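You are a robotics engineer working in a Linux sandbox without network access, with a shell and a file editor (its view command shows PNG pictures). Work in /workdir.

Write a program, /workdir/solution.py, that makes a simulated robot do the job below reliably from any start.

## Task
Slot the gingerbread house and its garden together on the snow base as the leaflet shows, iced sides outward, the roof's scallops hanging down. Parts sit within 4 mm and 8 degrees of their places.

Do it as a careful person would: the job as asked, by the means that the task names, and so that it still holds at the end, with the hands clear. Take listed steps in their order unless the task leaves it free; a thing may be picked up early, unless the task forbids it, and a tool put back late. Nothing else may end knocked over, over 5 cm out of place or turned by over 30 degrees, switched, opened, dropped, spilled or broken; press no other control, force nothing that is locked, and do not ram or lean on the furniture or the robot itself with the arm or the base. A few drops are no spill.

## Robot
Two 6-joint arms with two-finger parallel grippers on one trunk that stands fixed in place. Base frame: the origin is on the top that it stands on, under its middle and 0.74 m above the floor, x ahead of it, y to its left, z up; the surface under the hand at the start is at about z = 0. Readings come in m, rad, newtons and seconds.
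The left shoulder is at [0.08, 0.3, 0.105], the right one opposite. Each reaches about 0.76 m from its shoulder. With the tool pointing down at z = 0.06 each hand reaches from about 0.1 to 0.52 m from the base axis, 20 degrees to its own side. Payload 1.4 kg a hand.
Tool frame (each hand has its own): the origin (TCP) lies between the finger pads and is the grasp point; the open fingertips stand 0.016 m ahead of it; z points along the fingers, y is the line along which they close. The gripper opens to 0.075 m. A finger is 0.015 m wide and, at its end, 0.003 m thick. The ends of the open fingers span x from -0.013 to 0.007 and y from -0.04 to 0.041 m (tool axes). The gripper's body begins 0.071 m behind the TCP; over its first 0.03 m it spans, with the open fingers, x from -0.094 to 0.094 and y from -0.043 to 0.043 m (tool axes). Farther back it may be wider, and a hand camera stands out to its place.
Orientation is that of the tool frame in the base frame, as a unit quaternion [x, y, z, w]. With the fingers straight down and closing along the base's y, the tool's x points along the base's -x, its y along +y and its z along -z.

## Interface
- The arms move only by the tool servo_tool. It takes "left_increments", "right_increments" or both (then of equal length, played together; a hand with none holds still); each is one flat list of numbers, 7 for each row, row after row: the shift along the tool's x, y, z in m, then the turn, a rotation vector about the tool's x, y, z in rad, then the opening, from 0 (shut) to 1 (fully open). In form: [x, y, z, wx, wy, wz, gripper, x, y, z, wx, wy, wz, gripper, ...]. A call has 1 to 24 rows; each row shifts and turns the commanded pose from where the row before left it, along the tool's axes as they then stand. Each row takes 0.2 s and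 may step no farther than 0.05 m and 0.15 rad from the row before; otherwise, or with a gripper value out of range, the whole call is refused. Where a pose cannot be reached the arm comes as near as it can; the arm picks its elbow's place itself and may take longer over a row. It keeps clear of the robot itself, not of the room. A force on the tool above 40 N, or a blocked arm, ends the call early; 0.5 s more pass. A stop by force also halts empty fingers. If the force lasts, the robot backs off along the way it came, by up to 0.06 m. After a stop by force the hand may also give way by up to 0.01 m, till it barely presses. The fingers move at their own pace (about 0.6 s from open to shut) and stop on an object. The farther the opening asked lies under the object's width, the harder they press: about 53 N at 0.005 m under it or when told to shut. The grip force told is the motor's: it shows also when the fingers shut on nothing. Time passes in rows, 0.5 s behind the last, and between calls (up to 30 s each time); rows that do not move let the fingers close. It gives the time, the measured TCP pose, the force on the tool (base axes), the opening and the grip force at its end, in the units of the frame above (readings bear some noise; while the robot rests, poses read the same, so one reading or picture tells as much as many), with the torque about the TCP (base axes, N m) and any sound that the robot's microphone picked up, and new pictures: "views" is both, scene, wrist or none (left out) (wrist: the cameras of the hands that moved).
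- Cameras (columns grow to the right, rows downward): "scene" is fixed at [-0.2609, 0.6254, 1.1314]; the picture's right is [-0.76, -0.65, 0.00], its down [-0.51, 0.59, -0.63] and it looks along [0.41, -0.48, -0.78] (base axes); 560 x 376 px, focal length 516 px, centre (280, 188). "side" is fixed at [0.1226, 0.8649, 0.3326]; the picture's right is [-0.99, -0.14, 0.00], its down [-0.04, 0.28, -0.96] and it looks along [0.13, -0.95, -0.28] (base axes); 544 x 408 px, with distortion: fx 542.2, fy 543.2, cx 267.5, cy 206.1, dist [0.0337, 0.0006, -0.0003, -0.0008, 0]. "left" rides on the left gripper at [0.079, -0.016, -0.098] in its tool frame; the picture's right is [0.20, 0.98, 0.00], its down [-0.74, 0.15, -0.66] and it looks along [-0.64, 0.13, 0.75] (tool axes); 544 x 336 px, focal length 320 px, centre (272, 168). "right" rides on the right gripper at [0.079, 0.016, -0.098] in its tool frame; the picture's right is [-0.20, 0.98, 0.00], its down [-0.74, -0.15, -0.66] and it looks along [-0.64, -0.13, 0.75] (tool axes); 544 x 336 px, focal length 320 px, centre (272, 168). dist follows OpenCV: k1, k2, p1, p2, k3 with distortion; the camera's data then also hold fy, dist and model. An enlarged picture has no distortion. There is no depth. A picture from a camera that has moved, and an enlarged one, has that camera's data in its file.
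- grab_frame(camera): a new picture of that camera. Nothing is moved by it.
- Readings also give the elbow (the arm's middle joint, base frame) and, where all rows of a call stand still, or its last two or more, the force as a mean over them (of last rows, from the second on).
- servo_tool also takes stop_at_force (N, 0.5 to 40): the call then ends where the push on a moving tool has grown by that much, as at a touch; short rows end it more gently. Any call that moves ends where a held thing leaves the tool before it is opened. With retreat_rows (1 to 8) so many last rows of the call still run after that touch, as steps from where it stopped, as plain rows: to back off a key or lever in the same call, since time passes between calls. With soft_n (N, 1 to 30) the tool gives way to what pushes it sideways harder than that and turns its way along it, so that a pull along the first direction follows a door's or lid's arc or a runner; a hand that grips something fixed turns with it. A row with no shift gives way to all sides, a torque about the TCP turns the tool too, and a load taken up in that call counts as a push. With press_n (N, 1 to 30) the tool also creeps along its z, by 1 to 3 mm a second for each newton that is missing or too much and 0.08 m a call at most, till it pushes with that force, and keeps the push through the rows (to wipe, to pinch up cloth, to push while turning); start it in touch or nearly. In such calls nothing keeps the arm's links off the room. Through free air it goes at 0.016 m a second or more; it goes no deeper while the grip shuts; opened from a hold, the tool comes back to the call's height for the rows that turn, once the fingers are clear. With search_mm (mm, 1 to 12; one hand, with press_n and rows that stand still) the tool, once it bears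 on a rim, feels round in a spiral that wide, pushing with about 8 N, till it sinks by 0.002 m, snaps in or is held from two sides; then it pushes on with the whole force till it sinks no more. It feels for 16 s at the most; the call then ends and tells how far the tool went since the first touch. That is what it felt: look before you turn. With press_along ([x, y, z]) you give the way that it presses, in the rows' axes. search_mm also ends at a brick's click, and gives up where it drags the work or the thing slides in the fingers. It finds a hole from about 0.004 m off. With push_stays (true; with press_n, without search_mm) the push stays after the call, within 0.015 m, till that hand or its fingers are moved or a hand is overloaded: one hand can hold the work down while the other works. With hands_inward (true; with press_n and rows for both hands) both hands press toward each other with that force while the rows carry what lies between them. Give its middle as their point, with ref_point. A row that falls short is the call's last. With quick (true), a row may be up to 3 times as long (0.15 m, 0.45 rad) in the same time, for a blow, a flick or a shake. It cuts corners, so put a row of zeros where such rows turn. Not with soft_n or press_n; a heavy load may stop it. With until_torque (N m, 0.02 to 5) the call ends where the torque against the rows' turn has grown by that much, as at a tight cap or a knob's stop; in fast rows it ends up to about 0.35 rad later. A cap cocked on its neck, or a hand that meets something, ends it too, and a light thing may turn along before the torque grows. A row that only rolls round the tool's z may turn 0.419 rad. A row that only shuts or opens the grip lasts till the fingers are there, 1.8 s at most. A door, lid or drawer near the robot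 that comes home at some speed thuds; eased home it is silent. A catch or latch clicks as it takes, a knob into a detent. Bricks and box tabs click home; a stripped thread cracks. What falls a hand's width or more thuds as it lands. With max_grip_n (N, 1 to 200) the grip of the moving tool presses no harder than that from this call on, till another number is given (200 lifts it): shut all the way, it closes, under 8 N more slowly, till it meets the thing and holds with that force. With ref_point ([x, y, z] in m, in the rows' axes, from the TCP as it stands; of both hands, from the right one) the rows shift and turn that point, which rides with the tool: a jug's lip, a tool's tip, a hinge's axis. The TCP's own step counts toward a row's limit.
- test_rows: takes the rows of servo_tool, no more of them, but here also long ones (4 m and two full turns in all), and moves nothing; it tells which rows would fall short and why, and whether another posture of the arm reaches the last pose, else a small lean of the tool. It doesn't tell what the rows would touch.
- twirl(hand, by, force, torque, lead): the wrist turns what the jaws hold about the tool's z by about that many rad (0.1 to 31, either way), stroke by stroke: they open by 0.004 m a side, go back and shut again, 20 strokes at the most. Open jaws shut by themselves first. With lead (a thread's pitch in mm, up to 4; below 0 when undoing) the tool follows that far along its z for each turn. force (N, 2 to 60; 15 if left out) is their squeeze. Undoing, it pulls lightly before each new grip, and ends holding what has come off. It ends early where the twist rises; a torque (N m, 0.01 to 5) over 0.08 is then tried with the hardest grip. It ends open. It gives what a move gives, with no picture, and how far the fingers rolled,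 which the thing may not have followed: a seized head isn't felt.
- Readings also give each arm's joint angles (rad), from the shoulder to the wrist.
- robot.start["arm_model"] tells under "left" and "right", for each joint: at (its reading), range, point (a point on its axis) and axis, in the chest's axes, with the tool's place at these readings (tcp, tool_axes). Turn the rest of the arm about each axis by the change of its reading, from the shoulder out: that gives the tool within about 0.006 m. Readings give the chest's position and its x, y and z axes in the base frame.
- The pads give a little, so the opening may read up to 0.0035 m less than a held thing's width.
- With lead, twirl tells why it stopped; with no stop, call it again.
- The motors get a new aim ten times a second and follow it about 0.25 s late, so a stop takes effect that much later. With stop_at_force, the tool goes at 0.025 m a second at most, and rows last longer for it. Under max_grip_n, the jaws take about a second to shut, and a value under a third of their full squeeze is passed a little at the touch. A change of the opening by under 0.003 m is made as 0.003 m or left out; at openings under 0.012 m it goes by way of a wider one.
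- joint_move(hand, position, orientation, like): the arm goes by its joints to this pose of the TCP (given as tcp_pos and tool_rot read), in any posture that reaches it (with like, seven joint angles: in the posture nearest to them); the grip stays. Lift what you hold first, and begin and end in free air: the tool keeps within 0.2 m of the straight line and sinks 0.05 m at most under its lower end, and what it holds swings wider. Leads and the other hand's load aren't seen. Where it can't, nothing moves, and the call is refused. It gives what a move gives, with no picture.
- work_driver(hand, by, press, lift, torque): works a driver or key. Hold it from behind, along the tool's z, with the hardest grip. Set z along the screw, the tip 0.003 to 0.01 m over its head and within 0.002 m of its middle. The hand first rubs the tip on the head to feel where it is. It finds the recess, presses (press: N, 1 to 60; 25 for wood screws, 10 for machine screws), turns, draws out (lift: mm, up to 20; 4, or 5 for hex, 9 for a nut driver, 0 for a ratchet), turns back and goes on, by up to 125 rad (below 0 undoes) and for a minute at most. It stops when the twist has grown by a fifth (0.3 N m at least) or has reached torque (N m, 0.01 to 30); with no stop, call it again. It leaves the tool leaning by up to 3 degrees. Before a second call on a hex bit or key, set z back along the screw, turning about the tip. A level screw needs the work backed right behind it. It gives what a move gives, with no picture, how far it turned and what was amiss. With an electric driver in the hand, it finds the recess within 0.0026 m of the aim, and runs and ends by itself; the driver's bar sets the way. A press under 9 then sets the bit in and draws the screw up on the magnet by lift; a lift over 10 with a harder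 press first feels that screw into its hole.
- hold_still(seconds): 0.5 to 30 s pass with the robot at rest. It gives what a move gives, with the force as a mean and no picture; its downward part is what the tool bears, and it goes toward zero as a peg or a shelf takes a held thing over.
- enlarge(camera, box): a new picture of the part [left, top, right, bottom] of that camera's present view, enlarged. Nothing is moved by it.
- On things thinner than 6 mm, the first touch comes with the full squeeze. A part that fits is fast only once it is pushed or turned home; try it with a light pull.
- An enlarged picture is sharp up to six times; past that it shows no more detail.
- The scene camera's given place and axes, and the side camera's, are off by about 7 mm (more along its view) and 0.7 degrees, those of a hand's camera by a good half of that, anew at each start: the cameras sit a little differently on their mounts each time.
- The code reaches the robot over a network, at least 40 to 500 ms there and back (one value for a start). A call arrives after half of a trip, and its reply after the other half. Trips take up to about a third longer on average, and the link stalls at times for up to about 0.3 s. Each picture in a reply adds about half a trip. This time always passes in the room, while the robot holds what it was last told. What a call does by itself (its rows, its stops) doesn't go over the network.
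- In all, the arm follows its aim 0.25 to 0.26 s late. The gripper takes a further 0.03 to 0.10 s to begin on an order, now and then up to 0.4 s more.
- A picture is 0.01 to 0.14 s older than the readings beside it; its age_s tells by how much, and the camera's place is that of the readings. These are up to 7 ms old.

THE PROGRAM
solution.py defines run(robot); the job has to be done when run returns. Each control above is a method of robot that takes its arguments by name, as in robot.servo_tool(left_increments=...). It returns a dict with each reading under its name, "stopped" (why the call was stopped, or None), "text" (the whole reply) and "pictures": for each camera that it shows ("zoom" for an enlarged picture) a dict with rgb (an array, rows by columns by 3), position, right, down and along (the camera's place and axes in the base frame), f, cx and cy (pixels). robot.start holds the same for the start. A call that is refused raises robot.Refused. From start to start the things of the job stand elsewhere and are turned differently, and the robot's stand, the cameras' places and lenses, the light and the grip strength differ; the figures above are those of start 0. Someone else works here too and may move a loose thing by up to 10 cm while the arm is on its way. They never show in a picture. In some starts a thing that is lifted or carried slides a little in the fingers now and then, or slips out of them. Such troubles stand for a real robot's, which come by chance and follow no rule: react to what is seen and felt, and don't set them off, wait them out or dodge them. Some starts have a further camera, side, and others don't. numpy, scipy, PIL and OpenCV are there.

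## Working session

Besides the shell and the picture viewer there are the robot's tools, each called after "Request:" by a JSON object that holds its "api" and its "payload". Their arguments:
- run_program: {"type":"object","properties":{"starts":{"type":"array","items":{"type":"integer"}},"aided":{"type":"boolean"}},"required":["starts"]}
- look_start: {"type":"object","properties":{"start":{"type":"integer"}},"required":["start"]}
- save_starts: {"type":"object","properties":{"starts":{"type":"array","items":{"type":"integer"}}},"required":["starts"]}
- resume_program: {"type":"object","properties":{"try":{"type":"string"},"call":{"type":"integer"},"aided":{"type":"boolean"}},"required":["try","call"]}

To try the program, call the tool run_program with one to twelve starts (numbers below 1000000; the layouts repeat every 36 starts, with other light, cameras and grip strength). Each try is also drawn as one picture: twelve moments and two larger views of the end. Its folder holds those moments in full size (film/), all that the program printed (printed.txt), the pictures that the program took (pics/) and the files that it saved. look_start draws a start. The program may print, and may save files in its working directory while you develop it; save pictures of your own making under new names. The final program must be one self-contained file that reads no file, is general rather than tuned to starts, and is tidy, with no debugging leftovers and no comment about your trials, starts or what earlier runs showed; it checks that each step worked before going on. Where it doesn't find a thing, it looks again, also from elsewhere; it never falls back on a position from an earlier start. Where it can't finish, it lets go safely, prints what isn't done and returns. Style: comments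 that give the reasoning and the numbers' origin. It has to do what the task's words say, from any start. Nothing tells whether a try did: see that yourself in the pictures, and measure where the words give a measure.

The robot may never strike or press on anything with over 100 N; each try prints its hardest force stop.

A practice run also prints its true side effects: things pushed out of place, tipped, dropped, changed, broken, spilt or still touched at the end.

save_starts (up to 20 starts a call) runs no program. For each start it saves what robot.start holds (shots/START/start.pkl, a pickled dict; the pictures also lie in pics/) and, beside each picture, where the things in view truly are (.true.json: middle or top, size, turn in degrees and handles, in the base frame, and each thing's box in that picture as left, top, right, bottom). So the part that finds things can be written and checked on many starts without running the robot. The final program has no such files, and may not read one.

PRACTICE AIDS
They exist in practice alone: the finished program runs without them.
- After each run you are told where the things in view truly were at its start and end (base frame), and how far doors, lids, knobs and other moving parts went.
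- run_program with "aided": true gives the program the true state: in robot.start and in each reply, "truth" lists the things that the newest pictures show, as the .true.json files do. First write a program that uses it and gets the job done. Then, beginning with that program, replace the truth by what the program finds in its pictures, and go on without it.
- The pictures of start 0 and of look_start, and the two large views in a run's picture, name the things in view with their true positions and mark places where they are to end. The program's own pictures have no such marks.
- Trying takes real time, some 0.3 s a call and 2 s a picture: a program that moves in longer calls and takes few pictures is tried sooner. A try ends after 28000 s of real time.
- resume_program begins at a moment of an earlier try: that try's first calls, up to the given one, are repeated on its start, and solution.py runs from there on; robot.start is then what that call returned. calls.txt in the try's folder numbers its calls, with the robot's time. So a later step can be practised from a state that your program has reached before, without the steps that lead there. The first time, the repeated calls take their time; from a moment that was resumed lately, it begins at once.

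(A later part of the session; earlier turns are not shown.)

```bash
cd /workdir/dev; cat model.py | head -330
```

```text
from vision import *
#--
# ---------------------------------------------------------------------------------------------------------------
# The kit. Sizes are in mm, measured in enlarged pictures. The kit's frame has z = 0 on the table, x toward the
# leaflet and y to the left. A flat part's frame has its origin in the middle of its foot, z up, the icing toward -x.
# ---------------------------------------------------------------------------------------------------------------
FRONT = np.array([[0, 0, -1.0], [-1, 0, 0], [0, 1, 0]])  # (right, up, out of the iced side) in a part's frame
HOUSE_X, HOUSE_Y, SNOW_Z, SLOT_Z, MAT_Z, RACK_Z = 395, 25, 27, 17, 9, 12
SLOPE, LUG, SHOULDER = 114.8, 62.1, 106.3  # a gable's slope is |u| + v = SLOPE, from the lug up to the shoulder


def at(x, y, z, yaw=0.0):
    return shift(np.array([x, y, z]) / 1000) @ turn(2, np.radians(yaw))


def plate(outline, *piping, colour='icing'):
    shape = Shape().prism([outline], -3.5, 3.5, 'ginger', FRONT, bevel=0.45)
    for points in piping:
        shape.line(np.array(points, float), 3.9, 2.0, colour, FRONT)
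    return shape.done()


def gable(*piping):
    half = [(38.7, 0), (40.7, 2), (40.7, 32), (49.3, 32), (49.3, 2), (51.3, 0), (65, 0), (65, 45.3), (73.6, 54), (68.6, 59),
            (LUG, SLOPE - LUG), (SLOPE - SHOULDER, SHOULDER), (5, SHOULDER), (5, 115.5), (2.5, 118)]
    wave = np.array([(9, 101), (14, 93.5), (20, 90), (25, 82.5), (30.5, 79.5), (35.5, 72), (41, 69), (46.5, 60.5), (52, 57.5)])
    return plate(mirrored(half), wave, wave * (-1, 1), *piping)


def ridge_strip():
    shape = Shape().prism([rect(-75, 75, -18, 18)] + [rect(x - 4.5, x + 4.5, -5.8, 5.8) for x in (-52, 52)], 0, 8, 'ginger')
    for x in (-31, 31):
        shape.prism([circle(x, 0, 12.3, 16), circle(x, 0, 9.7, 16)], 8, 14, 'icing')
    return shape.prism([rect(-13.5, 13.5, -13.5, 13.5), rect(-10.7, 10.7, -10.7, 10.7)], 8, 14, 'icing').done()


def snow_base():
    slots = [(x, HOUSE_Y + side * y, a, b) for side in (-1, 1)
             for x, y, a, b in ((HOUSE_X, 45, 70.8, 4.25), (288, 72, 4.25, 10.8), (238, 60, 4.25, 30.8), (302, 26, 5.75, 5.75))]
    holes = [circle(x, y, a) if a == b else rect(x - a, x + a, y - b, y + b) for x, y, a, b in slots]
    shape = Shape().prism([rect(220, 480, -85, 135)] + holes, MAT_Z, SNOW_Z, 'snow', inside='hollow')
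    for x, y, a, b in slots:
        shape.face(np.c_[rect(x - a, x + a, y - b, y + b), np.full(4, SLOT_Z)], 'hollow')
        rim = rect(x - a - 2.0, x + a + 2.0, y - b - 2.0, y + b + 2.0)
        shape.line(np.vstack([rim, rim[:1]]), SNOW_Z + 0.1, 1.5, 'rim')
    for k in range(5):
        shape.patch(circle(236 + 21 * k, HOUSE_Y - 4 * (-1) ** k, 8, 16), SNOW_Z + 0.25, 'dot')
    return shape.done()


# Racks: middle, half length, half length of the slot.
RACKS = ([(x, 250, 84, 76.7) for x in (240, 310, 390, 465)] + [(x, -200, 84, 76.7) for x in (400, 475)]
         + [(320, y, 38, 11.8) for y in (-155, -240)] + [(240, y, 38, 31.7) for y in (-155, -245)])


def board():
    shape = Shape().box(210, 500, -395, 445, 0, 8, 'wood').box(214, 496, -391, 441, 8, MAT_Z, 'mat')
    for x, y, length, slot in RACKS:
        hole = rect(x - 4.3, x + 4.3, y - slot, y + slot)
        shape.prism([rect(x - 12, x + 12, y - length, y + length), hole], MAT_Z, 21, 'wood')
        shape.face(np.c_[hole, np.full(4, RACK_Z)], 'wood')
    shape.prism([rect(367, 473, -359, -331)] + [circle(x, -345, 5.75) for x in (385, 455)], MAT_Z, 27, 'wood')
    for x in (260, 340):
        shape.box(x - 5, x + 5, 367, 417, MAT_Z, 19, 'wood')
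    return shape.done()


SHAPES = dict(
    wall=plate(mirrored([(70, 0), (70, 70), (58.3, 70), (56.3, 68), (56.3, 40), (47.7, 40), (47.7, 68), (45.7, 70)]),
               *[[(u + d, 26), (u + d, 50)] for u in (-22, 22) for d in (-11, 0, 11)],
               *[[(u - 11, v), (u + 11, v)] for u in (-22, 22) for v in (26, 38, 50)]),
    door=gable(np.vstack([[(16, 2)], circle(0, 36.4, 16, 9, 0, np.pi), [(-16, 2)]])),
    window=gable(circle(0, 50.5, 16, 17, 0, 2 * np.pi), [(-16, 50.5), (16, 50.5)], [(0, 34.5), (0, 66.5)]),
    roof=plate(rect(-75, 75, 0, 66), *[circle(u, 63.2 - 13.5 * row, 9.2, 5, np.pi, 2 * np.pi) for row in range(4)
                                       for u in np.arange(-54 - 9 * (row % 2), 64, 18)]),
    tree=plate(mirrored([(10, 0), (10, 17), (27, 17), (12, 37), (21, 37), (7, 55), (13.5, 55), (0, 76)]),
               [(0, 69), (-7, 58), (7, 49), (-14, 40), (12, 30), (-19, 20)], colour='green'),
    man=plate(mirrored([(10, 0), (10, 12), (16, 13), (18, 19), (11, 31), (11, 37), (22, 36), (25, 41), (22, 46), (5.5, 49),
                        *circle(0, 59, 10, 6, -0.9, np.pi / 2).round(2)]), [(-19, 36), (-19, 44)], [(19, 36), (19, 44)]),
    fence=plate(mirrored([(30, 0), (30, 30), (24, 36), (18, 30), (12, 36), (6, 30), (0, 36)]),
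                *[[(u, 14), (u, 32)] for u in range(-24, 25, 12)]),
    ridge=ridge_strip(),
    stick=Shape().lathe([(3.8, 0), (5, 1.3), (5, 58.7), (3.8, 60)], 'icing').done(),
    gumdrop=Shape().lathe([(7.5, 0), (8.9, 1.5), (8.9, 12), (6, 19.5), (1.5, 20.7)], 'red').done(),
    chimney=Shape().prism([rect(-9.9, 9.9, -9.9, 9.9)], 0, 30.3, 'cocoa').prism([rect(-9.9, 9.9, -9.9, 9.9)], 30.3, 36, 'icing', bevel=0.9).done(),
    base=snow_base(), board=board())
SKINS = {kind: SHAPES[kind].skin() for kind in SHAPES if kind not in ('base', 'board')}

RACKED = [('wall', at(240, 250, RACK_Z)), ('wall', at(310, 250, RACK_Z)), ('roof', at(390, 250, RACK_Z)),
          ('roof', at(465, 250, RACK_Z)), ('door', at(400, -200, RACK_Z)), ('window', at(475, -200, RACK_Z)),
          ('tree', at(320, -155, RACK_Z)), ('man', at(320, -240, RACK_Z)), ('fence', at(240, -155, RACK_Z)),
          ('fence', at(240, -245, RACK_Z)), ('ridge', at(300, 392, 19)), ('stick', at(385, -345, RACK_Z)),
          ('stick', at(455, -345, RACK_Z))]
SWEETS = ('gumdrop', 'gumdrop', 'chimney')  # these are strewn about

# A map of the table (m), and the height of the bare kit on it.
GRID = np.stack(np.meshgrid(np.arange(0.07, 0.58, 0.002), np.arange(-0.5, 0.53, 0.002), indexing='ij'), -1)
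GROUND = np.max([(outside(loop, GRID.reshape(-1, 2)) < 0) * top for kind in ('base', 'board')
                 for loop, bottom, top, frame in SHAPES[kind].solids], 0).reshape(GRID.shape[:2])


def grounded(poses, points):
    """The poses, each lowered or raised till these points of a part just touch the ground."""
    points = move(poses, points)
    cells = np.clip(np.rint((points[..., :2] - GRID[0, 0]) / 0.002).astype(int), 0, np.array(GROUND.shape) - 1)
    return shift(np.outer((GROUND[cells[..., 0], cells[..., 1]] - points[..., 2]).max(1), (0, 0, 1))) @ poses


def camera_mount(hand):
    """The hand camera's pose in the tool's frame, from the robot's data sheet."""
    s = SIDE[hand]
    axes = np.array([(0.2 * s, 0.98, 0), (-0.74, 0.15 * s, -0.66), (-0.64, 0.13 * s, 0.75)]).T
    return pose(Rot.from_matrix(axes).as_matrix(), (0.079, -0.016 * s, -0.098))


# A finger is a wedge, fitted to its outline in the hand camera. Rows: z, x from, x to, y from, y to (tool's frame).
FINGER = np.array([(-54, -78, 6.5, 3.2, 25.3), (-45, -61.4, 6.5, 2.9, 21.1), (-30, -45, 6.6, 1.8, 14.5), (-16, -32.1, 6.8, 0.8, 8.2),
                   (-4, -21, 6.6, 0, 5.6), (6, -11.9, 6.8, -0.3, 3.7), (14, -4, 6.6, -0.3, 2.3), (16, -3.5, 5.3, 0.3, 1.9)])


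def finger(side):
    rings = [np.array([(x1, y0, z), (x1, y1, z), (x0, min(y0 + 3, y1), z), (x0, y0, z)])[::side] * (1, side, 1)
             for z, x0, x1, y0, y1 in FINGER]
    return Shape().loft(rings, 'finger', -1).box(-97, 7, *sorted((side * 3.2, side * 26)), -70, -54, 'unknown', False).done()


FINGERS = {side: finger(side) for side in (1, -1)}

# What the arms must keep off: table, back wall, right wall, its foam panel, the cabinet, and the room that the leaflet
# may take (it leans back by 23 degrees or more and stands up to 50 mm to either side).
UPRIGHT = np.array([[1, 0, 0], [0, 0, -1], [0, 1, 0]])  # the frame of an outline in x and z
ROOM = (Shape().box(-50, 720, -505, 540, -100, 0, 'table').box(725, 900, -700, 900, 0, 900, 'unknown')
        .box(-200, 900, -700, -545, 0, 900, 'unknown').box(-200, 260, -700, -495, 0, 900, 'unknown')
        .box(290, 900, 580, 900, 0, 205, 'unknown')
        .prism([[(515, 0), (760, 0), (760, 290), (638, 290)]], -310, 240, 'unknown', UPRIGHT).done())
# The camera pole, in the robot's frame.
POLE = (Shape().box(-45, 45, -45, 45, 0, 70, 'unknown')
        .prism([[(-25, 0), (25, 0), (-42, 500), (-92, 500)]], -25, 25, 'unknown', UPRIGHT).done())
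```

```bash
cd /workdir/dev; cat cell.py
```

```text
from plan import *
from contextlib import contextmanager, suppress
#--
# ---------------------------------------------------------------------------------------------------------------
# The work cell: where everything is, how that is seen, and how the arms get about.
# Spreads are in m along x, y, z and in rad about them.
# ---------------------------------------------------------------------------------------------------------------
FIXED_CAMERA_DOUBT = [0.006, 0.006, 0.012, 0.01, 0.01, 0.01]  # the data sheet's 7 mm and 0.7 degrees
HAND_CAMERA_DOUBT = [0.003, 0.003, 0.007, 0.005, 0.005, 0.005]
STANDING = [0.001, 0.002, 0.0003, 0.005, 0.03, 0.012]  # the play of a part in a rack
LYING = [0.003, 0.003, 0.0005, 0.01, 0.01, 0.1]  # a loose part on the ground
PARKED = np.array([(swing, -0.45, elbow, 1.1, np.pi / 2, 0) for swing in (0, -0.3, -0.6) for elbow in (1.95, 1.45)])
OUTLOOKS = np.array([(x, y, 0.03) for x in (0.22, 0.33, 0.45) for y in (-0.37, -0.2, 0.025, 0.22, 0.39)])
# A loose part that hasn't been found yet may lie anywhere in this layer.
BLANKET = Thing('blanket', Shape().box(50, 600, -520, 560, 0, 35, 'unknown').done())


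class Cell:
    def __init__(self, robot):
        self.robot = robot
        self.arms = {hand: Arm(robot, hand) for hand in SIDE}
        self.arms['left'].partner, self.arms['right'].partner = self.arms['right'], self.arms['left']
        self.kit = [Thing(kind, SHAPES[kind]) for kind in ('base', 'board')]
        self.parts = [Thing(kind, SHAPES[kind], T) for kind, T in RACKED]
        self.stand, self.room = Thing('stand', POLE, rough=True), Thing('room', ROOM)
        self.snapshots = []

    def scenery(self):
        """All that a camera may see, with the arms and what they hold where they are now."""
        things = self.kit + self.parts + [self.stand]
        for arm in self.arms.values():
            arm.body.T, arm.body.shape = arm.tool(), gripper_shape(arm.opening)
            frames = arm.frames(arm.q)
            things += [arm.body] + [Thing(arm.hand, shape, frames[k], rough=True) for k, shape in LINK_SHAPES.items()]
            if arm.held:
                arm.held.T = arm.body.T @ arm.seat
        return things

    def hiders(self):
        """A copy of the robot as it stands now, for what it hides in a picture."""
        return [Thing(thing.name, thing.shape, thing.T, rough=True) for thing in self.scenery() if thing.rough]

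    def fixtures(self, arm, spared):
        """All that can't get out of an arm's way, the other arm's foot included, but for one part."""
        foot = Thing('arm', Balls(*(values[:4] for values in arm.partner.balls(PARKED[1], 0))))
        return self.kit + [part for part in self.parts if part is not spared] + [self.stand, self.room, foot]

    def obstacles(self, arm):
        self.scenery()
        other = arm.partner
        bulks = other.balls(other.q, other.opening), (other.tool()[None, :3, 3], np.array([SHY]))
        return self.fixtures(arm, arm.held) + [Thing('arm', Balls(*bulk)) for bulk in bulks]

    def locate(self, pictures):
        """Finds the robot's place in the kit's frame with the fixed cameras: the model's colours are tried at a grid
        of places and turns, and the best of them are refined by their edges."""
        pictures = {name: pictures[name] for name in ('scene', 'side') if name in pictures}
        x, y, yaw = (a.ravel() for a in np.meshgrid(*[np.arange(-0.2, 0.201, 0.0125)] * 2, np.radians(np.arange(-20, 21, 4))))
        middle = np.array([0.35, 0.025, 0])
        places = shift(middle + np.c_[x, y, 0 * x]) @ turn(2, yaw) @ shift(-middle)
        view = View(pictures['scene'], Thing('camera', None, camera_pose(pictures['scene'])))
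        caster = Caster(view, self.kit + self.parts)
        pixels = np.stack(np.meshgrid(*(np.arange(-20.0, n + 20, 3) for n in view.size)), -1).reshape(-1, 2)
        faces, depth = caster.cast(pixels)
        chosen = np.random.default_rng(0).permutation(np.nonzero(faces >= 0)[0])[:600]
        points = view.T[:3, 3] + view.rays(pixels[chosen]) * depth[chosen, None]
        model = Probes.emphasise(caster.colours[faces[chosen]])
        model -= model.mean(0)
        scores = []
        for chunk in np.array_split(places, 12):
            seen = Probes.emphasise(view.sample(view.project(move(chunk, points))[0], 2.0))
            seen -= seen.mean(1, keepdims=True)
            scores.append((seen * model).sum((1, 2)) / np.sqrt((seen ** 2).sum((1, 2)) + 1))
        scores, results = np.concatenate(scores), []
        for _ in range(4):
            best = scores.argmax()
            scores[np.hypot(x - x[best], y - y[best]) < 0.03] = -np.inf
            self.stand_at(inv(places[best]))
            cameras = {name: Thing(name, None, self.stand.T @ camera_pose(picture)) for name, picture in pictures.items()}
            ties = [Tie(self.stand, None, self.stand.T, [0.012, 0.012, 0.0005, 0.0005, 0.0005, 0.035], self.stand.T @ shift(middle))]
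            ties += [Tie(cameras[name], self.stand, camera_pose(picture), FIXED_CAMERA_DOUBT) for name, picture in pictures.items()]
            things = self.scenery()
            fit = Fit([(View(picture, cameras[name]), things) for name, picture in pictures.items()], ties).run()
            results.append((fit.support(), self.stand.T))
            if results[-1][0] > 0.5:
                break
        support, T = max(results, key=lambda result: result[0])
        self.stand_at(T)
        return support

    def stand_at(self, T):
        self.stand.T = T
        for arm in self.arms.values():
            arm.stand = T

    def picture(self, hand, points=None):
        """A hand camera's picture, enlarged to hold just these points, but to no less than the model's 0.33 mm a pixel."""
        arm = self.arms[hand]
        whole = View(arm.lens, arm.body, arm.eye)
        if points is not None:
            px, depth = whole.project(points)
            size = whole.size * min(1, max(*((np.ptp(px, axis=0) + 24) / whole.size), 0.00033 * whole.f / depth.mean()))
            corner = np.clip((px.min(0) + px.max(0) - size) / 2, 0, whole.size - size)
            if size[0] < 0.85 * whole.size[0]:
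                box = [int(v) for v in (*corner, *(corner + size))]
                return View(self.robot.enlarge(camera=hand, box=box)['pictures']['zoom'], arm.body, arm.eye)
        return View(self.robot.grab_frame(camera=hand)['pictures'][hand], arm.body, arm.eye)

    def fit(self, views, focus=None, ties=(), touching=None, upsets=()):
        """Fits the tools and the things with ties to the views, and tells how well the part in `focus` shows. An arm
        that is `touching` something bends, so nothing is learnt about it then."""
        things = self.scenery()
        scenes = [(view, things) for view in views]
        arms = [arm for arm in self.arms.values() if any(view.mount is arm.body for view in views)]
        ties = [*ties, *(Tie(arm.body, None, arm.body.T, arm.doubt()[0] + (arm is touching) * 16 * arm.SCATTER) for arm in arms)]
        fit, share = fit_part(scenes, focus, ties, upsets) if focus else (Fit(scenes, ties).run(), 0)
        for arm in arms:
            if arm is not touching and any(view.mount is arm.body and fit.support(view=view) > SEEN for view in views):
                arm.learn(arm.body.T, fit.spread(arm.body))
            if arm.held and share > 0.4:
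                arm.seat = inv(arm.body.T) @ arm.held.T
        if focus and share < 0.35 and not focus.base:
            focus.thing.T = focus.T
        return share

    @staticmethod
    def resting(part):
        """The tie of a part that waits to be taken."""
        if part.name not in SWEETS and part.T[2, 2] > 0.95:
            return Tie(part, None, part.T, STANDING)
        # Nothing in a picture tells how a round thing is turned, so that is not left to chance.
        spread = LYING[:5] + [0.002] if part.name == 'gumdrop' and part.T[2, 2] > 0.95 else LYING
        return Tie(part, None, part.T, spread, inv(part.T) @ shift(move(part.T, part.shape.middle)))

    def find_eye(self, arm, pictures):
        """Finds how the hand camera sits on its mount from the outline of the open fingers."""
        camera = Thing('camera', None, camera_mount(arm.hand))
        fingers = [Thing('finger', shape, shift(0, side * arm.opening / 2, 0)) for side, shape in FINGERS.items()]
        Fit([(View(picture, camera), fingers) for picture in pictures], [Tie(camera, None, camera.T, HAND_CAMERA_DOUBT)]).run()
        arm.eye = camera.T

    def travel(self, arm, goal, margin=0.012):
        """Takes the arm to these joint angles on a free way. It slows at corners, which it would cut otherwise."""
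        way = route(arm, goal, self.obstacles(arm), arm.load(), margin) if slack(goal) > 0 else None
        if way is None:
            raise NoWay('no free way')
        path = []
        for a, b in zip(way, way[1:]):
            share = np.linspace(0, np.pi, int(span(a, b) / 0.02) + 4)[1:]
            path.append(a + np.outer((1 - np.cos(share)) / 2, b - a))
        arm.follow(np.vstack(path))
        arm.relax()

    def needs(self, arm, poses):
        """The room that an arm is going to take at these poses of its tool."""
        return [Thing('arm', Balls(*arm.balls(q, arm.opening))) for q in map(arm.joints, poses) if slack(q) > 0]

    def park(self, arm, blockers=()):
        """Draws the arm in, and swings it out or up where the other arm needs the room. Its fingers open, out of the view."""
        gap = clearance(arm, PARKED, 0.075, self.obstacles(arm) + list(blockers), most=0.05)
        home = PARKED[gap.round(3).argmax()]
        if span(arm.q, home) > 0.03:
            self.travel(arm, home, 0.02)
        if arm.grip < 1:
            arm.open_to(0.075)

    def make_room(self, arm, blockers=()):
        """Parks the other arm. If this one bars its way, it is parked first."""
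        try:
            self.park(arm.partner, blockers)
        except Stopped:
            self.park(arm)
            self.park(arm.partner, blockers)

    def vantages(self, arm, points, facings, blockers=(), distance=(0.2, 0.6)):
        """Joint angles from which the hand camera sees the points, the best first. `facings`: good sides to see them from."""
        count, target = 20000, points.mean(0)
        facings = facings / np.linalg.norm(facings, axis=1)[:, None]
        toward = RANDOM.standard_normal((count, 3)) * 0.6 + RANDOM.choice(facings, count)
        toward /= np.linalg.norm(toward, axis=1)[:, None]
        far = RANDOM.uniform(*distance, count)
        right = np.cross(toward, RANDOM.standard_normal((count, 3)))
        right /= np.linalg.norm(right, axis=1)[:, None]
        cameras = shift(target + toward * far[:, None])
        cameras[:, :3, :3] = np.stack([right, np.cross(right, toward), -toward], -1)
        # The fingers fill the picture's lower half, so the target goes into the upper one.
        q = arm.joints(cameras @ turn(1, RANDOM.uniform(-0.15, 0.15, count)) @ turn(0, -0.18) @ inv(arm.eye))
        # Gingerbread shows well against the table, and badly against the brown walls beyond it.
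        behind = target - toward * target[2] / np.maximum(toward[:, 2:], 0.01)
        dim = (np.abs(behind[:, :2] - (0.335, 0.02)) > (0.365, 0.5)).any(1)
        cost = 3 * (1 - (toward @ facings.T).max(1)) + 3 * far + 0.7 * span(q, arm.q) + dim
        order = np.argsort(cost)
        order = order[((slack(q) > 0.12) & (toward[:, 2] > 0.1))[order]][:1200]
        order = order[clearance(arm, q[order], arm.opening, self.obstacles(arm) + [*blockers, BLANKET], most=0.03) > 0.025]
        # Of those that look from about the same side, the best one stays.
        order = order[np.sort(np.unique(np.rint(4 * toward[order]), axis=0, return_index=True)[1])]
        screens = [thing for thing in self.scenery() if thing.name != arm.hand and thing is not arm.partner.held]
        for k in order:
            view = View(arm.lens, Thing('camera', None, cameras[k]))
            px, depth = view.project(points)
            cost[k] += 4 * np.mean(Caster(view, screens).cast(px)[1] < depth - 0.004)
        return q[order[np.argsort(cost[order])]]

    def watch(self, arm, *args, **options):
        """Takes the hand camera to a vantage, if there is one that it can get to."""
        q = self.vantages(arm, *args, **options)
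        for _ in range(3):
            if len(q):
                with suppress(Stopped):
                    return self.travel(arm, q[0], 0.02)
                q = q[span(q, q[0]) > 0.25]

    def wake(self):
        """Finds the kit, lifts the hands clear and learns how their cameras sit."""
        if self.locate(self.robot.start['pictures']) < 0.4:
            raise Stopped('the kit is not in sight')
        for hand, arm in self.arms.items():
            pictures = [self.robot.start['pictures'][hand]]
            raised = inverse_kinematics(hand, shift(0, 0, 0.028) @ arm.measured)
            # The wrist can't point straight down much higher than this, so the hand tips outward as it rises on.
            tipped = inverse_kinematics(hand, shift(-0.02, 0, 0.1) @ about(arm.measured[:3, 3], turn(1, -0.45)) @ arm.measured)
            for q in (raised, tipped):
                arm.follow(np.linspace(arm.q, q, 8)[1:])
                pictures.append(self.robot.grab_frame(camera=hand)['pictures'][hand])
            self.find_eye(arm, pictures)
            self.fit([View(pictures[-1], arm.body, arm.eye)])

    def survey(self):
        """Each hand looks over its own side and the snow base from several sides, which also teaches its arm's errors."""
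        for arm in self.arms.values():
            s = SIDE[arm.hand]
            for y, facing in ((0.25 * s, (-0.6, 0, 1)), (0.2 * s, (0, 0.7 * s, 1)), (HOUSE_Y / 1000, (0, s, 0.9)),
                              (HOUSE_Y / 1000, (-0.7, 0.3 * s, 1)), (0.25 * s, (0.2, -0.4 * s, 1))):
                self.snapshot(arm, move(shift(0.35, y, 0.03), [(-0.05, 0, 0), (0.05, 0, 0)]), [facing], (0.27, 0.4))
            self.park(arm)

    def snapshot(self, arm, points, facings, distance):
        """Takes a picture from a vantage and keeps it, with the robot as it stands in it."""
        self.watch(arm, points, np.array(facings), distance=distance)
        view = self.picture(arm.hand)
        self.fit([view])
        robot = self.hiders()
        self.snapshots.append((view.fix(), robot))
        return view

    def onlooker(self, point):
        """The arm on this point's side, with the other one out of its way."""
        arm = self.arms['left' if point[1] > HOUSE_Y / 1000 else 'right']
        self.make_room(arm)
        return arm

    def study(self, kind, T):
        """Takes two close snapshots of where a part should be, the second across the first."""
        points = move(T, SKINS[kind][::len(SKINS[kind]) // 8 + 1])
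        arm = self.onlooker(points.mean(0))
        around = [(np.cos(a), np.sin(a), 1) for a in np.arange(8) * np.pi / 4]
        x, y, _ = self.snapshot(arm, points, around, (0.2, 0.35)).T[:3, 3] - points.mean(0)
        self.snapshot(arm, points, [(y, -x, np.hypot(x, y)), (-y, x, np.hypot(x, y))], (0.2, 0.35))

    def glances(self, part, snapshots):
        """Snapshots, beside what would be in them without this part."""
        others = [self.room] + self.kit + [other for other in self.parts if other is not part]
        return [Glance(view, others + robot) for view, robot in snapshots]

    def likeness(self, part, snapshots):
        """How far the colours bear out that the part is where it is thought to be: from -1 (gone) to 1."""
        return vote(self.glances(part, snapshots), part.shape.spots(80), part.T)

    def polish(self, focus, snapshots, upsets=()):
        """Fits a part's edges in snapshots, and tells how well it shows."""
        part = focus.thing
        things = self.kit + [other for other in self.parts if other is not part] + [part]
        share = fit_part([(view, things + robot) for view, robot in snapshots], focus, upsets=upsets)[1]
        if share < 0.35:
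            part.T = focus.T
        return share

    def spot(self, part, likely, allowed):
        """The pose that the snapshots' colours favour most for a part, and its vote. Besides the `likely` poses it is
        tried all over the table, standing and lying, and then ever closer to the three best spots.
        `allowed` tells for points of the table whether the part's middle may be there."""
        glances, shape = self.glances(part, self.snapshots), part.shape
        attitudes = turn(1, np.array([0, 0.5, -0.5]) * np.pi) @ shift(-shape.middle)

        def tried(draws, attitude, count):
            spots = shape.spots(count)
            poses = grounded(shift(draws * (1, 1, 0)) @ turn(2, draws[:, 2]) @ attitudes[attitude], spots[0])
            return poses, vote(glances, spots, poses) - ~allowed(draws[:, :2])
        points = GRID[::3, ::3].reshape(-1, 2)
        scores = tried(np.c_[points, RANDOM.uniform(-np.pi, np.pi, len(points))], RANDOM.integers(0, 3, len(points)), 30)[1]
        found = list(zip(vote(glances, shape.spots(80), likely) + 0.05 - ~allowed(move(likely, shape.middle)[:, :2]), likely))
        for _ in range(3):
            best, attitude = np.r_[points[scores.argmax()], 0], RANDOM.integers(0, 3, 3000)
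            scores[np.linalg.norm(points - best[:2], axis=1) < 0.03] = -2
            reach = np.array([0.4 * np.ptp(shape.corners)] * 2 + [np.pi])
            for narrowing in (1, 0.25, 0.08):
                draws = best + narrowing * reach * RANDOM.uniform(-1, 1, (len(attitude), 3))
                poses, votes = tried(draws, attitude, 80)
                best, attitude = draws[votes.argmax()], np.full(400, attitude[votes.argmax()])
            found.append((votes.max(), poses[votes.argmax()]))
        return max(found, key=lambda entry: entry[0])

    def find(self, part, likely):
        """Looks for a part from more and more outlooks, the nearest first. Whatever has its colours is studied closely,
        and is believed only if it has its edges too: the board's rim or a shadow may get a good vote."""
        last = part.T
        outlooks = sorted(OUTLOOKS, key=lambda point: np.linalg.norm(point - last[:3, 3]))
        ruled_out = np.zeros((0, 2))
        if not self.snapshots:
            self.study(part.name, last)
        while outlooks and len(ruled_out) < 6:
            score, T = self.spot(part, likely, lambda points: (cdist(points, ruled_out) > 0.015).all(1))
            if score > 0.25:
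                middle = move(T, part.shape.middle)[None, :2]
                self.study(part.name, T)
                score, part.T = self.spot(part, likely, lambda points: cdist(points, middle)[:, 0] < 0.03)
                if score > 0.15 and self.polish(self.resting(part), self.snapshots[-2:]) > SEEN:
                    return True
                part.T, ruled_out = last, np.vstack([ruled_out, middle])
            else:
                point = outlooks.pop(0)
                self.snapshot(self.onlooker(point), point[None], [(0, 0, 1)], (0.25, 0.4))
        return False
```

```bash
cd /workdir/dev; sed -n 1,270p job.py
```

```text
from cell import *
#--
# ---------------------------------------------------------------------------------------------------------------
# The job: the leaflet's places, and how a part is taken, carried, slotted in and checked.
# ---------------------------------------------------------------------------------------------------------------
# The points of each kind of part (mm) that have to find their way into a slot, or over a peg.
TIPS = {kind: np.array([(0, -u, 0), (0, u, 0)]) / 1000
        for kind, u in dict(wall=70, roof=52, door=45, window=45, tree=14, man=14, fence=30, chimney=12, stick=0, gumdrop=0).items()}
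TIPS['ridge'] = np.array([(-0.052, 0, 0), (0.052, 0, 0)])
SUNK = dict(stick=15, ridge=0, gumdrop=0, chimney=0)  # how deep (mm) a part sits in its rack; the plates by 9 mm
MESH = 0.03  # the height over its place at which a gable's slots reach the foot of the walls' slots
GRASPS = {kind: Grasps(kind) for kind in SKINS}
REGRIP = 1.5  # the cost of one more pick and place, on the scale of grasp_costs
CLEARINGS = [(245, -340), (310, -340), (280, -200), (420, 390)]  # bare spots on the mat (mm)
SEATED = [0.002, 0.002, 0.002, 0.03, 0.08, 0.03]  # the spread of a part that has just been let go
NUDGED = [0.0008, 0.0008, 0.0003, 0.005, 0.015, 0.01]  # and how far it may have been pushed since it was inspected
# How a small part may sit askew in its place: a sweet caught on the rim, a stick jammed in its hole.
ASKEW = {kind: np.array([about((0, 0, pivot), screw((0, 0, 0.003, tilt * np.cos(a), tilt * np.sin(a), 0)))
                         for a in np.arange(first, 6, np.pi / 2)])
         for kind, pivot, tilt, first in (('gumdrop', 0.01, 0.75, 0), ('chimney', 0.018, 0.75, 0), ('stick', 0, 0.3, np.pi / 4))}


class Lost(Exception):
    """A part (the argument) is not where it was thought to be."""


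class Place:
    """Where a part is to go. `entry`: the height above it (mm) at which the part has to find its slot.
    `anchors`: points in the part's frame (mm) and the places of the parts that take them. `over`: places that it shuts in."""

    def __init__(self, name, kind, T, entry, anchors=(), over=()):
        self.name, self.kind, self.T, self.anchors = name, kind, T, anchors
        self.entry, self.rise = entry / 1000, entry / 1000 + 0.014
        # From this height on the part is let go. In a plain slot a plate falls home by itself, where a push might snap it.
        self.near = 0.0055 if entry and not anchors and kind != 'stick' else 0.004
        self.carriers = list(dict.fromkeys(place for _, place in anchors))
        self.needs = self.carriers + list(over)
        self.part = self.seen = None
        self.failed = []  # the legs that were meant to fill it

    def ties(self):
        return [Tie(place.part, None, place.seen, NUDGED) for place in self.carriers]

    def goal(self):
        """The place, shifted and turned about the upright to where the parts that carry it truly stand."""
        if not self.anchors or not all(place.part for place in self.carriers):
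            return self.T
        drawn = move(self.T, np.array([point for point, place in self.anchors]) / 1000)
        true = np.array([move(place.part.T @ inv(place.T), p) for p, (_, place) in zip(drawn, self.anchors)])
        a, b = ((p - p.mean(0)) @ (1, 1j, 0) for p in (drawn, true))
        return shift(true.mean(0)) @ turn(2, np.angle(np.vdot(a, b))) @ shift(-drawn.mean(0)) @ self.T

    def holds(self, part, T=None):
        """Whether the part sits at its goal (or at T) as closely as the task asks: tips and middle within 4 mm, not tilted."""
        T, points = self.goal() if T is None else T, np.vstack([TIPS[self.kind], part.shape.middle])
        miss = np.linalg.norm(move(part.T @ GRASPS[self.kind].symmetries, points) - move(T, points), axis=2)
        return miss.max(1).min() < 0.004 and part.T[:3, 2] @ T[:3, 2] > np.cos(np.radians(7))


def leaflet():
    """The places, in the leaflet's order."""
    walls = [Place(f'{name} wall', 'wall', at(HOUSE_X, HOUSE_Y + 45 * s, SLOT_Z, -90 * s), 10) for name, s in SIDE.items()]
    gables = [Place(f'{kind} gable', kind, at(HOUSE_X + 52 * s, HOUSE_Y, SNOW_Z, 90 + 90 * s), 60,
                    [((0, -45 * s, 35), walls[0]), ((0, 45 * s, 35), walls[1])]) for kind, s in (('window', 1), ('door', -1))]
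    slope = shift(-LUG / 1000, 0, (SLOPE - LUG) / 1000) @ turn(1, np.pi / 4) @ shift(-0.0035, 0, 0)
    roofs = [Place(f'{name} roof', 'roof', at(HOUSE_X, HOUSE_Y, SNOW_Z, -90 * s) @ slope, 0,
                   [((0, 52 * s, 0), gables[0]), ((0, -52 * s, 0), gables[1])]) for name, s in SIDE.items()]
    top = SNOW_Z + SHOULDER
    ridge = Place('ridge', 'ridge', at(HOUSE_X, HOUSE_Y, top), 11.7, [((52, 0, 10), gables[0]), ((-52, 0, 10), gables[1])], roofs)
    sweets = [Place(name, name.split()[-1], at(HOUSE_X + x, HOUSE_Y, top + 8), 6, [((d, 0, 0), ridge) for d in (-9, 9)])
              for name, x in (('back gumdrop', 31), ('front gumdrop', -31), ('chimney', 0))]
    garden = [Place(name, name.split()[-1], at(x, HOUSE_Y + y, SLOT_Z), 10)
              for name, x, y in (('left stick', 302, 26), ('right stick', 302, -26), ('tree', 288, 72), ('man', 288, -72),
                                 ('left fence', 238, 60), ('right fence', 238, -60))]
    return walls + gables + roofs + [ridge] + sweets + garden


class Leg:
    """One pick and place. The part is held by its grasp c; `symmetry` tells which way round at either end."""

    def __init__(self, arm, part, origin, place, c, symmetry):
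        grasps = GRASPS[part.name]
        self.arm, self.part, self.origin, self.place = arm, part, origin, place
        self.grasp, self.end = grasps.poses[symmetry[0], c], place.goal() @ grasps.poses[symmetry[1], c]
        self.width, self.opening, self.back = grasps.width[c], grasps.opening[c], grasps.back[c]
        self.blame = 1  # what a failure of this leg adds to the cost of doing the same again

    def likeness(self, tools):
        """How alike poses of this arm's tool are to the leg's ends: 1 at either, 0.15 from about 35 degrees or 0.17 m off."""
        off = [np.linalg.norm((tools - T) * (1, 1, 1, 5), axis=(-2, -1)) for T in (self.origin.T @ self.grasp, self.end)]
        return np.maximum(1 - np.min(off, 0), 0.15)


class Builder(Cell):
    def __init__(self, robot):
        super().__init__(robot)
        self.places = leaflet()
        self.lost = [self.unseen(kind) for kind in SWEETS]

    @staticmethod
    def unseen(kind):
        """A part that is yet to be found. The search for it begins in front of the right arm."""
        return Thing(kind, SHAPES[kind], at(330, -300, 0))

    def seek(self, part):
        """Finds a part anew. Its last place counts as taken till the search is over."""
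        likely = [part.T] + [place.T for place in (*self.places, *self.rests(part)) if place.kind == part.name]
        found = self.find(part, np.array(likely))
        self.parts = [other for other in self.parts if other is not part] + [part] * found

    def rests(self, part):
        """Free places where a part can be stood down to be gripped anew."""
        kind = part.name
        if kind in SWEETS:
            poses = [at(x, y, MAT_Z, yaw) for x, y in CLEARINGS for yaw in (0, 45)]
            if part.T[2, 2] < 0.5:  # one that lies may have to be turned round first
                poses += [at(x, y, MAT_Z + 1000 * part.shape.high[0], yaw) @ turn(1, np.pi / 2) @ shift(-part.shape.middle)
                          for x, y in CLEARINGS[:3] for yaw in range(0, 360, 90)]
        elif kind == 'ridge':  # across two of the long racks
            poses = [at(x, y, 21, yaw) for x, y in ((275, 230), (427, 230), (437, -190)) for yaw in (-25, 0, 25)]
        elif kind == 'stick':
            poses = [T for name, T in RACKED if name == kind]
        else:
            half = min(part.shape.high[1] * 1000, 75)
            poses = [at(x, y, RACK_Z, yaw) for x, y, length, slot in RACKS if slot > half for yaw in (0, 180)]
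        others = [other for other in self.parts if other is not part]
        return [Place('rest', kind, T, SUNK.get(kind, 9)) for T in poses if gaps(move(T, SKINS[kind]), np.zeros(1), others) > 0.002]

    def plan(self, part, place, rests=(), strict=True):
        """The cost of the best way to get a part to its place by way of any rests, and that way's first leg.
        Whatever is like a leg that has failed costs more."""
        grasps, arms = GRASPS[part.name], list(self.arms.values())
        entry = place.entry * 1000 if self.is_near(part, place) else SUNK.get(part.name, 9)
        stops = [Place('origin', part.name, part.T, entry), place, *rests]

        def cost(arm, stop):
            tools = stop.goal() @ grasps.poses
            return (grasp_costs(arm, tools, grasps.back, grasps.opening, stop, self.fixtures(arm, part), strict)
                    + sum(leg.blame * leg.likeness(tools) for leg in place.failed if leg.arm is arm))
        costs = np.array([[cost(arm, stop) for arm in arms] for stop in stops])
        legs = costs.min(2)[:, None] + costs.min(2) + grasps.cost + REGRIP
        total, following = dijkstra(legs.min((2, 3)), indices=1, return_predecessors=True)
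        if np.isinf(total[0]):
            return np.inf, None
        stop = following[0]
        a, c = np.unravel_index(legs[0, stop].argmin(), legs.shape[2:])
        return total[0], Leg(arms[a], part, stops[0], stops[stop], c, costs[[0, stop], a, :, c].argmin(1))

    @staticmethod
    def is_near(part, place):
        return np.linalg.norm((part.T - place.T)[:3, 3] * (1, 1, 0.3)) < 0.025

    def spares(self, place):
        """The parts that could fill a place. One that sits badly in it comes before all others."""
        parts = [part for part in self.parts if part.name == place.kind and all(part is not other.part for other in self.places)]
        return [part for part in parts if self.is_near(part, place)] or parts

    def next_leg(self, place):
        """The next pick and place toward filling this place, or None if there is no part or no way."""
        while self.lost:
            self.seek(self.lost[0])
            del self.lost[0]
        if not self.spares(place):
            self.snapshots = []
            self.seek(self.unseen(place.kind))
        ways = [self.plan(part, place) for part in self.spares(place)]
        # A regrip is thought about only if the straight way costs more than the regrip alone would, and a tight way last.
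        for strict, bearable in ((True, 2 * REGRIP + 1), (False, 1000)):
            if all(cost > bearable for cost, leg in ways):
                ways = [self.plan(part, place, self.rests(part), strict) for part in self.spares(place)]
        return min(ways, key=lambda way: way[0])[1] if ways else None

    def aim(self, leg):
        """The tool's pose for the grasp. There is known to be room for it only near where it was planned."""
        T = leg.part.T @ leg.grasp
        off = twist(inv(leg.origin.T @ leg.grasp) @ T)
        if np.linalg.norm(off[:3]) + 0.06 * np.linalg.norm(off[3:]) > 0.009:
            raise Stopped('the part has moved')
        return T

    def approach(self, leg):
        """Brings the open hand in front of the part, and makes sure that the part is still there."""
        arm, part = leg.arm, leg.part
        ends = [part.T @ leg.grasp, leg.end]
        self.make_room(arm, self.needs(arm, ends + [arm.withdrawn(T, leg.back) for T in ends]))
        arm.open_to(leg.opening)
        self.travel(arm, arm.joints(arm.withdrawn(ends[0], leg.back)))
        view = self.picture(arm.hand)
        # A plate that is seen edge-on shows little of itself, so only a vote against it counts.
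        least = 0.1 if part.name in SWEETS else -0.05
        if self.fit([view], self.resting(part)) < SEEN and self.likeness(part, [(view, self.hiders())]) < least:
            raise Lost(part)
        arm.settle(arm.withdrawn(self.aim(leg), leg.back), np.zeros(3), 0.002, 3)

    @staticmethod
    def close(leg):
        """Closes the fingers with 3 to 7 N, as gingerbread may snap from about 9 N on. Tells whether the part is in them."""
        arm, kind = leg.arm, leg.part.name
        if kind == 'stick':
            arm.clamp(7)
            return abs(arm.opening - leg.width) < 0.003
        # Squeezes are in mm. A pinch varies by some tenths, so the same one gets a few tries before a harder one.
        # A gumdrop tapers, so it is felt for in steps. It is light, and needs less force.
        if kind == 'gumdrop':
            squeezes, least = (1.1, 1.5, 2, 2, 2.5, 3), 1.8
        elif leg.width < 0.0075:
            squeezes, least = (0.5, 0.5, 0.5, 0.5, 0.8, 0.8), 3.5
        else:
            squeezes, least = (1, 1, 1, 1.4, 1.4), 2.8
        for squeeze in squeezes:
            if arm.pinch(leg.width, squeeze / 1000) > least:
                return True
            arm.open_to(leg.opening)
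        return False

    def take(self, leg):
        """Slides the open fingers round the part and grips it."""
        arm, part = leg.arm, leg.part
        arm.slide(self.aim(leg))
        if np.linalg.norm((arm.tool() - self.aim(leg))[:3, 3]) > 0.007:
            leg.blame = 3
            raise Stopped('the hand is held up')
        self.fit([self.picture(arm.hand)], self.resting(part))
        arm.settle(self.aim(leg), np.zeros(3), 0.0012)
        if not self.close(leg):
            raise Lost(part)
        # The pads centre the part and turn it flat between them.
        off = twist(inv(arm.tool()) @ part.T @ leg.grasp) * (1, 0, 1, 0, 1, 0)
        arm.held, arm.seat = part, screw(off) @ inv(leg.grasp)

    @contextmanager
    def holding(self, leg):
        """Grips a part. Whatever happens then, the hand ends open and drawn back."""
        arm, self.snapshots = leg.arm, []
        self.approach(leg)
        try:
            self.take(leg)
            yield
        finally:
            self.scenery()
            arm.held = None
            arm.open_to(leg.opening)
            with suppress(NoWay):
                arm.slide(arm.withdrawn(arm.tool(), leg.back))

    def lift(self, leg):
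        """Draws the held part out of its slot. One that leans there comes out along its own height, and a loose one
        is drawn away from whatever it lies beside."""
        arm, part = leg.arm, leg.part
        up = part.T[:3, 2] if part.T[2, 2] > 0.97 else np.array([0, 0, 1])
        if part.name in SWEETS and not leg.origin.entry:
            ups = up + 0.3 * np.array([(0, 0, 0), (1, 0, 0), (-1, 0, 0), (0, 1, 0), (0, -1, 0)])
            halfway = arm.joints(shift(0.007 * ups) @ arm.tool())
            up = ups[np.nan_to_num(clearance(arm, halfway, arm.opening, self.obstacles(arm), arm.load(), 0.003)).argmax()]
        clear = shift(leg.origin.rise * up) @ arm.tool()
        for _ in range(3):
            with suppress(Stopped):
                arm.slide(clear)
                if arm.holds():
                    return
            if not arm.holds():
                break
        arm.held = None
        raise Lost(part)

    def pictures(self, arm, points):
        """The working hand's view, and the other's: whole, to tell where it is, and enlarged."""
        views = [self.picture(arm.hand), self.picture(arm.partner.hand, points)]
        return views + [self.picture(arm.partner.hand)] if views[1].f > 1.1 * arm.partner.lens['f'] else views
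```

```bash
cd /workdir/dev; sed -n 270,520p job.py
```

```text
    def look(self, arm, place, slip=0.001, touching=False):
        """Sees how the held part sits in the fingers, where it may slide by about `slip` and swivel, and how it stands to
        its place. That takes both hands' cameras, as one alone can't tell a slide along its line of sight."""
        self.scenery()
        part = arm.held
        views = self.pictures(arm, np.vstack([move(T, SKINS[part.name]) for T in (part.T, place.goal())]))
        focus = Tie(part, arm.body, arm.seat, [slip, 0.0003, slip, 0.004, 20 * slip, 0.004], inv(arm.seat))
        share = self.fit(views, focus, place.ties(), arm if touching else None, turn(1, np.array([-0.5, 0.5])))
        if share < SEEN and not arm.holds():
            raise Lost(part)
        return share

    def bring(self, leg, place, again):
        """Carries the held part over its place and brings the other hand's camera to watch from the side.
        If the part shows badly from there, or this is done `again`, chance picks another side."""
        arm, goal, skin = leg.arm, place.goal(), SKINS[place.kind]
        tool = goal @ inv(arm.seat)
        blockers = self.needs(arm, [tool, arm.withdrawn(tool, leg.back)])
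        with suppress(Stopped):
            self.park(arm.partner, blockers)
        self.travel(arm, arm.joints(shift(0, 0, place.rise) @ tool))
        sight = goal[:3, 3] - (tool @ arm.eye)[:3, 3]
        aside = np.array([sight[1], -sight[0], 0]) / np.hypot(*sight[:2])
        # To be seen: the part's foot as it enters, and the lower end of its body, which the fingers may hide.
        points = [move(shift(0, 0, height) @ goal, skin[skin[:, 2] < top]) for height, top in ((place.entry + 0.004, 0.001), (place.rise, 0.03))]
        points = np.vstack([group[::len(group) // 10 + 1] for group in points])
        for chance in (0.4 * again, 0.4, 0.6):
            facings = np.array([aside, -aside]) + (0, 0, 0.6) + RANDOM.uniform(-1, 1, (2, 3)) * chance + (0, 0, chance)
            self.watch(arm.partner, points, facings, blockers)
            if self.look(arm, place, 0.002) > 0.4:
                return

    @staticmethod
    def misses(arm, place):
        """How far the tips of the held part are beside their places, and how far above them."""
        tips = TIPS[place.kind]
        x, y, z = (move(arm.tool() @ arm.seat, tips) - move(place.goal(), tips)).T
        return np.hypot(x, y), z

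    @staticmethod
    def above(arm, place, height):
        """The tool's pose that holds the part at this height over its place."""
        return shift(0, 0, height) @ place.goal() @ inv(arm.seat)

    def insert(self, arm, place):
        """Gets the held part into its slot. It won't slide in from the rim, so a miss means a new aim."""
        entry = place.entry
        for _ in range(4):
            with suppress(Stopped):
                hover = self.above(arm, place, entry + 0.007)
                arm.slide(hover)
                arm.settle(hover, arm.seat[:3, 3], 0.002, 3)
                arm.relax()
                for _ in range(2):
                    self.look(arm, place)
                    arm.align(self.above(arm, place, entry), move(arm.seat, TIPS[place.kind]), 0.0004)
                arm.dip(self.misses(arm, place)[1].max() - max(entry - 0.006, -0.001), arm.seat[:3, 3])
                self.look(arm, place, touching=True)
                aside, heights = self.misses(arm, place)
                # Being lower than the rim proves the aim. Without a slot, the aim itself has to be seen.
                entered = heights.max() < max(entry - 0.0015, place.near) and (entry or aside.max() < 0.0017)
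                if entered and (entry < MESH or self.mesh(arm, place)) and self.lower(arm, place):
                    return True
        arm.slide(self.above(arm, place, place.rise))
        return False

    def mesh(self, arm, place):
        """A gable has to find the walls' slots once more, half way down. There is no room for a run-up in there,
        so the aim is mended by nudges."""
        point = move(arm.seat, (0, 0, 0.016))
        for _ in range(4):
            arm.slide(self.above(arm, place, MESH + 0.007), 0.002)
            self.look(arm, place, touching=True)
            arm.settle(self.above(arm, place, max(self.misses(arm, place)[1].mean(), MESH + 0.003)), point, 0.0008)
            arm.dip(self.misses(arm, place)[1].max() - MESH + 0.008, point)
            self.look(arm, place, touching=True)
            if self.misses(arm, place)[1].max() < MESH - 0.004:
                return True
        return False

    def lower(self, arm, place):
        """Takes the part nearly home, in stages that are too short to press hard if it catches."""
        if place.kind == 'stick':  # it has room to lean in its hole, and jams there unless it is pressed home
            arm.dip(self.misses(arm, place)[1].max() + 0.003, arm.seat[:3, 3])
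            self.look(arm, place, touching=True)
        last = np.inf
        while (heights := self.misses(arm, place)[1]).max() > place.near:
            if heights.max() > last - 0.001:
                return False
            last = heights.max()
            arm.slide(self.above(arm, place, max(heights.min() - 0.011, 0.001)), 0.002)
            self.look(arm, place, touching=True)
        return True

    def deliver(self, leg):
        """Puts the held part in its place. If that fails it goes back where it came from, or to a rest."""
        arm, part = leg.arm, leg.part
        symmetries = GRASPS[part.name].symmetries
        for count, place in enumerate((leg.place, leg.place, leg.origin, leg.origin, *self.rests(part)[:3])):
            with suppress(Stopped):
                costs = grasp_costs(arm, place.goal() @ symmetries @ inv(arm.seat), leg.back, leg.opening, place,
                                    self.fixtures(arm, part), strict=False)
                if np.isfinite(costs.min()):
                    arm.seat = arm.seat @ inv(symmetries[costs.argmin()])
                    self.bring(leg, place, count > 0)
                    if self.insert(arm, place):
                        return place
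        # The last resort is to lower it till it nearly touches whatever is below.
        poses = shift(np.outer(np.arange(0, 0.4, 0.002), (0, 0, -1))) @ arm.tool()
        q = arm.joints(poses)
        q = q[np.cumprod(slack(q) > 0) > 0]
        arm.slide(poses[np.cumprod(clearance(arm, q[1:], arm.opening, self.obstacles(arm), arm.load()) > 0.001).sum()])
        raise Stopped('the part could not be put anywhere')

    def carry(self, leg):
        """Carries out a leg, and tells where the part was put."""
        with self.holding(leg):
            self.lift(leg)
            place = self.deliver(leg)
        leg.part.T = place.goal()
        return place

    def inspect(self, arm, place):
        """Sees where a part has come to rest, with both cameras as they stand, and from closer if that isn't convincing."""
        part = place.part
        share = self.fit(self.pictures(arm, move(part.T, SKINS[part.name])), Tie(part, None, part.T, SEATED), place.ties())
        for seen in [place] + place.carriers:
            seen.seen = seen.part.T
        if share < SEEN or not place.holds(part):
            self.confirm(place)

    def confirm(self, place):
        """Takes a second opinion. A part that was felt to go in counts as placed unless the pictures speak against it."""
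        part, self.snapshots = place.part, []
        self.study(part.name, part.T)
        part.T = place.goal() if place.holds(part) else part.T
        focus = Tie(part, None, part.T, SEATED, shift(part.shape.middle))
        upsets = inv(part.T @ focus.about) @ place.goal() @ ASKEW.get(part.name, np.zeros((0, 4, 4))) @ focus.about
        if self.polish(focus, self.snapshots, upsets) > SEEN:
            place.seen = part.T
            place.part = part if place.holds(part) else None
        elif self.likeness(part, self.snapshots) < -0.05:
            place.part = None
            raise Lost(part)
        else:
            part.T = place.seen = place.goal()

    @contextmanager
    def trying(self, step):
        """Tells of a step that fails, and lets the work go on."""
        try:
            yield
        except Lost as lost:
            part, self.snapshots = lost.args[0], []
            print(f'{step}: the {part.name} is not where it should be')
            self.lost.append(part)
        except (Stopped, self.robot.Refused, ValueError) as trouble:  # the last comes from a fit that breaks down
            print(f'{step}: {trouble}')

    def fill(self, place):
        """A place takes one to three legs if all goes well; the others are for what goes wrong."""
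        failed, enough = place.failed, len(place.failed) + 5
        for _ in range(8):
            with self.trying(place.name):
                leg = self.next_leg(place)
                if not leg:
                    print(f'{place.name}: no part was found that a hand can take there')
                    return
                leg.blame = min(len(failed), 1)  # a single failure may be bad luck
                failed.append(leg)
                end = self.carry(leg)
                if end is place:
                    place.part, place.seen = leg.part, leg.part.T
                    self.inspect(leg.arm, place)
                elif end is leg.place:
                    failed.pop()
            if place.part or len(failed) >= enough:
                return

    def review(self):
        """Looks at the work from all round, since a later step may have upset an earlier one."""
        self.snapshots = []
        corners = np.array([(0.24, -0.05, 0.03), (0.24, 0.1, 0.03), (0.45, 0.025, 0.16)])
        for arm in self.arms.values():
            self.make_room(arm)
            for facing in ((-1, 0.4 * SIDE[arm.hand], 1), (0.1, SIDE[arm.hand], 0.9)):
                self.snapshot(arm, corners, [facing], (0.27, 0.4))
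        overview = self.snapshots
        for place in self.places:
            if part := place.part:
                with self.trying(place.name):
                    share = self.polish(Tie(part, None, part.T, NUDGED), overview)
                    if not place.holds(part) or share < SEEN and self.likeness(part, overview) < -0.05:
                        self.confirm(place)
                    place.seen = part.T

    def straighten(self, place):
        """The gables have play in the walls, and stay leaning once their load is off their feet. The ridge, gripped
        where it is and drawn back along its length, takes them along. Tells whether that was called for."""
        ridge = place.part
        if not ridge or abs((ridge.T - place.T)[0, 3]) < 0.0025:
            return False
        leg = self.plan(ridge, Place(place.name, place.kind, place.T, 0))[1]
        if not leg:
            raise NoWay('no hand can get at the ridge')
        with self.holding(leg):
            upright = shift((place.T - ridge.T)[0, 3], 0, 0) @ leg.arm.tool()
            leg.arm.slide(upright, 0.001)
            leg.arm.settle(upright, np.zeros(3), 0.001, 3)
        for rider in self.places:
            if rider.part and place in rider.carriers:
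                rider.part.T = rider.goal()
        return True

    def is_open(self, place):
        """Whether a place is empty, all that it needs is there, and nothing has been built on it."""
        built_on = any(other.part and place in other.needs for other in self.places)
        return not place.part and not built_on and all(need.part for need in place.needs)

    def build(self):
        self.wake()
        with self.trying('survey'):
            self.survey()
        ridge, = (place for place in self.places if place.kind == 'ridge')
        for rounds_left in (3, 2, 1, 0):
            for place in self.places:
                if self.is_open(place):
                    self.fill(place)
            with self.trying('review'):
                self.review()
                if rounds_left and self.straighten(ridge):
                    continue
                if not any(map(self.is_open, self.places)):
                    return


def run(robot):
    builder = Builder(robot)
    with builder.trying('start'):
        builder.build()
        for arm in builder.arms.values():
            with builder.trying('parking'):
                builder.park(arm)
    undone = [place.name for place in builder.places if not (place.part and place.holds(place.part, place.T))]
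    print('Not done: ' + ', '.join(undone) if undone else 'The house and its garden stand.')
```

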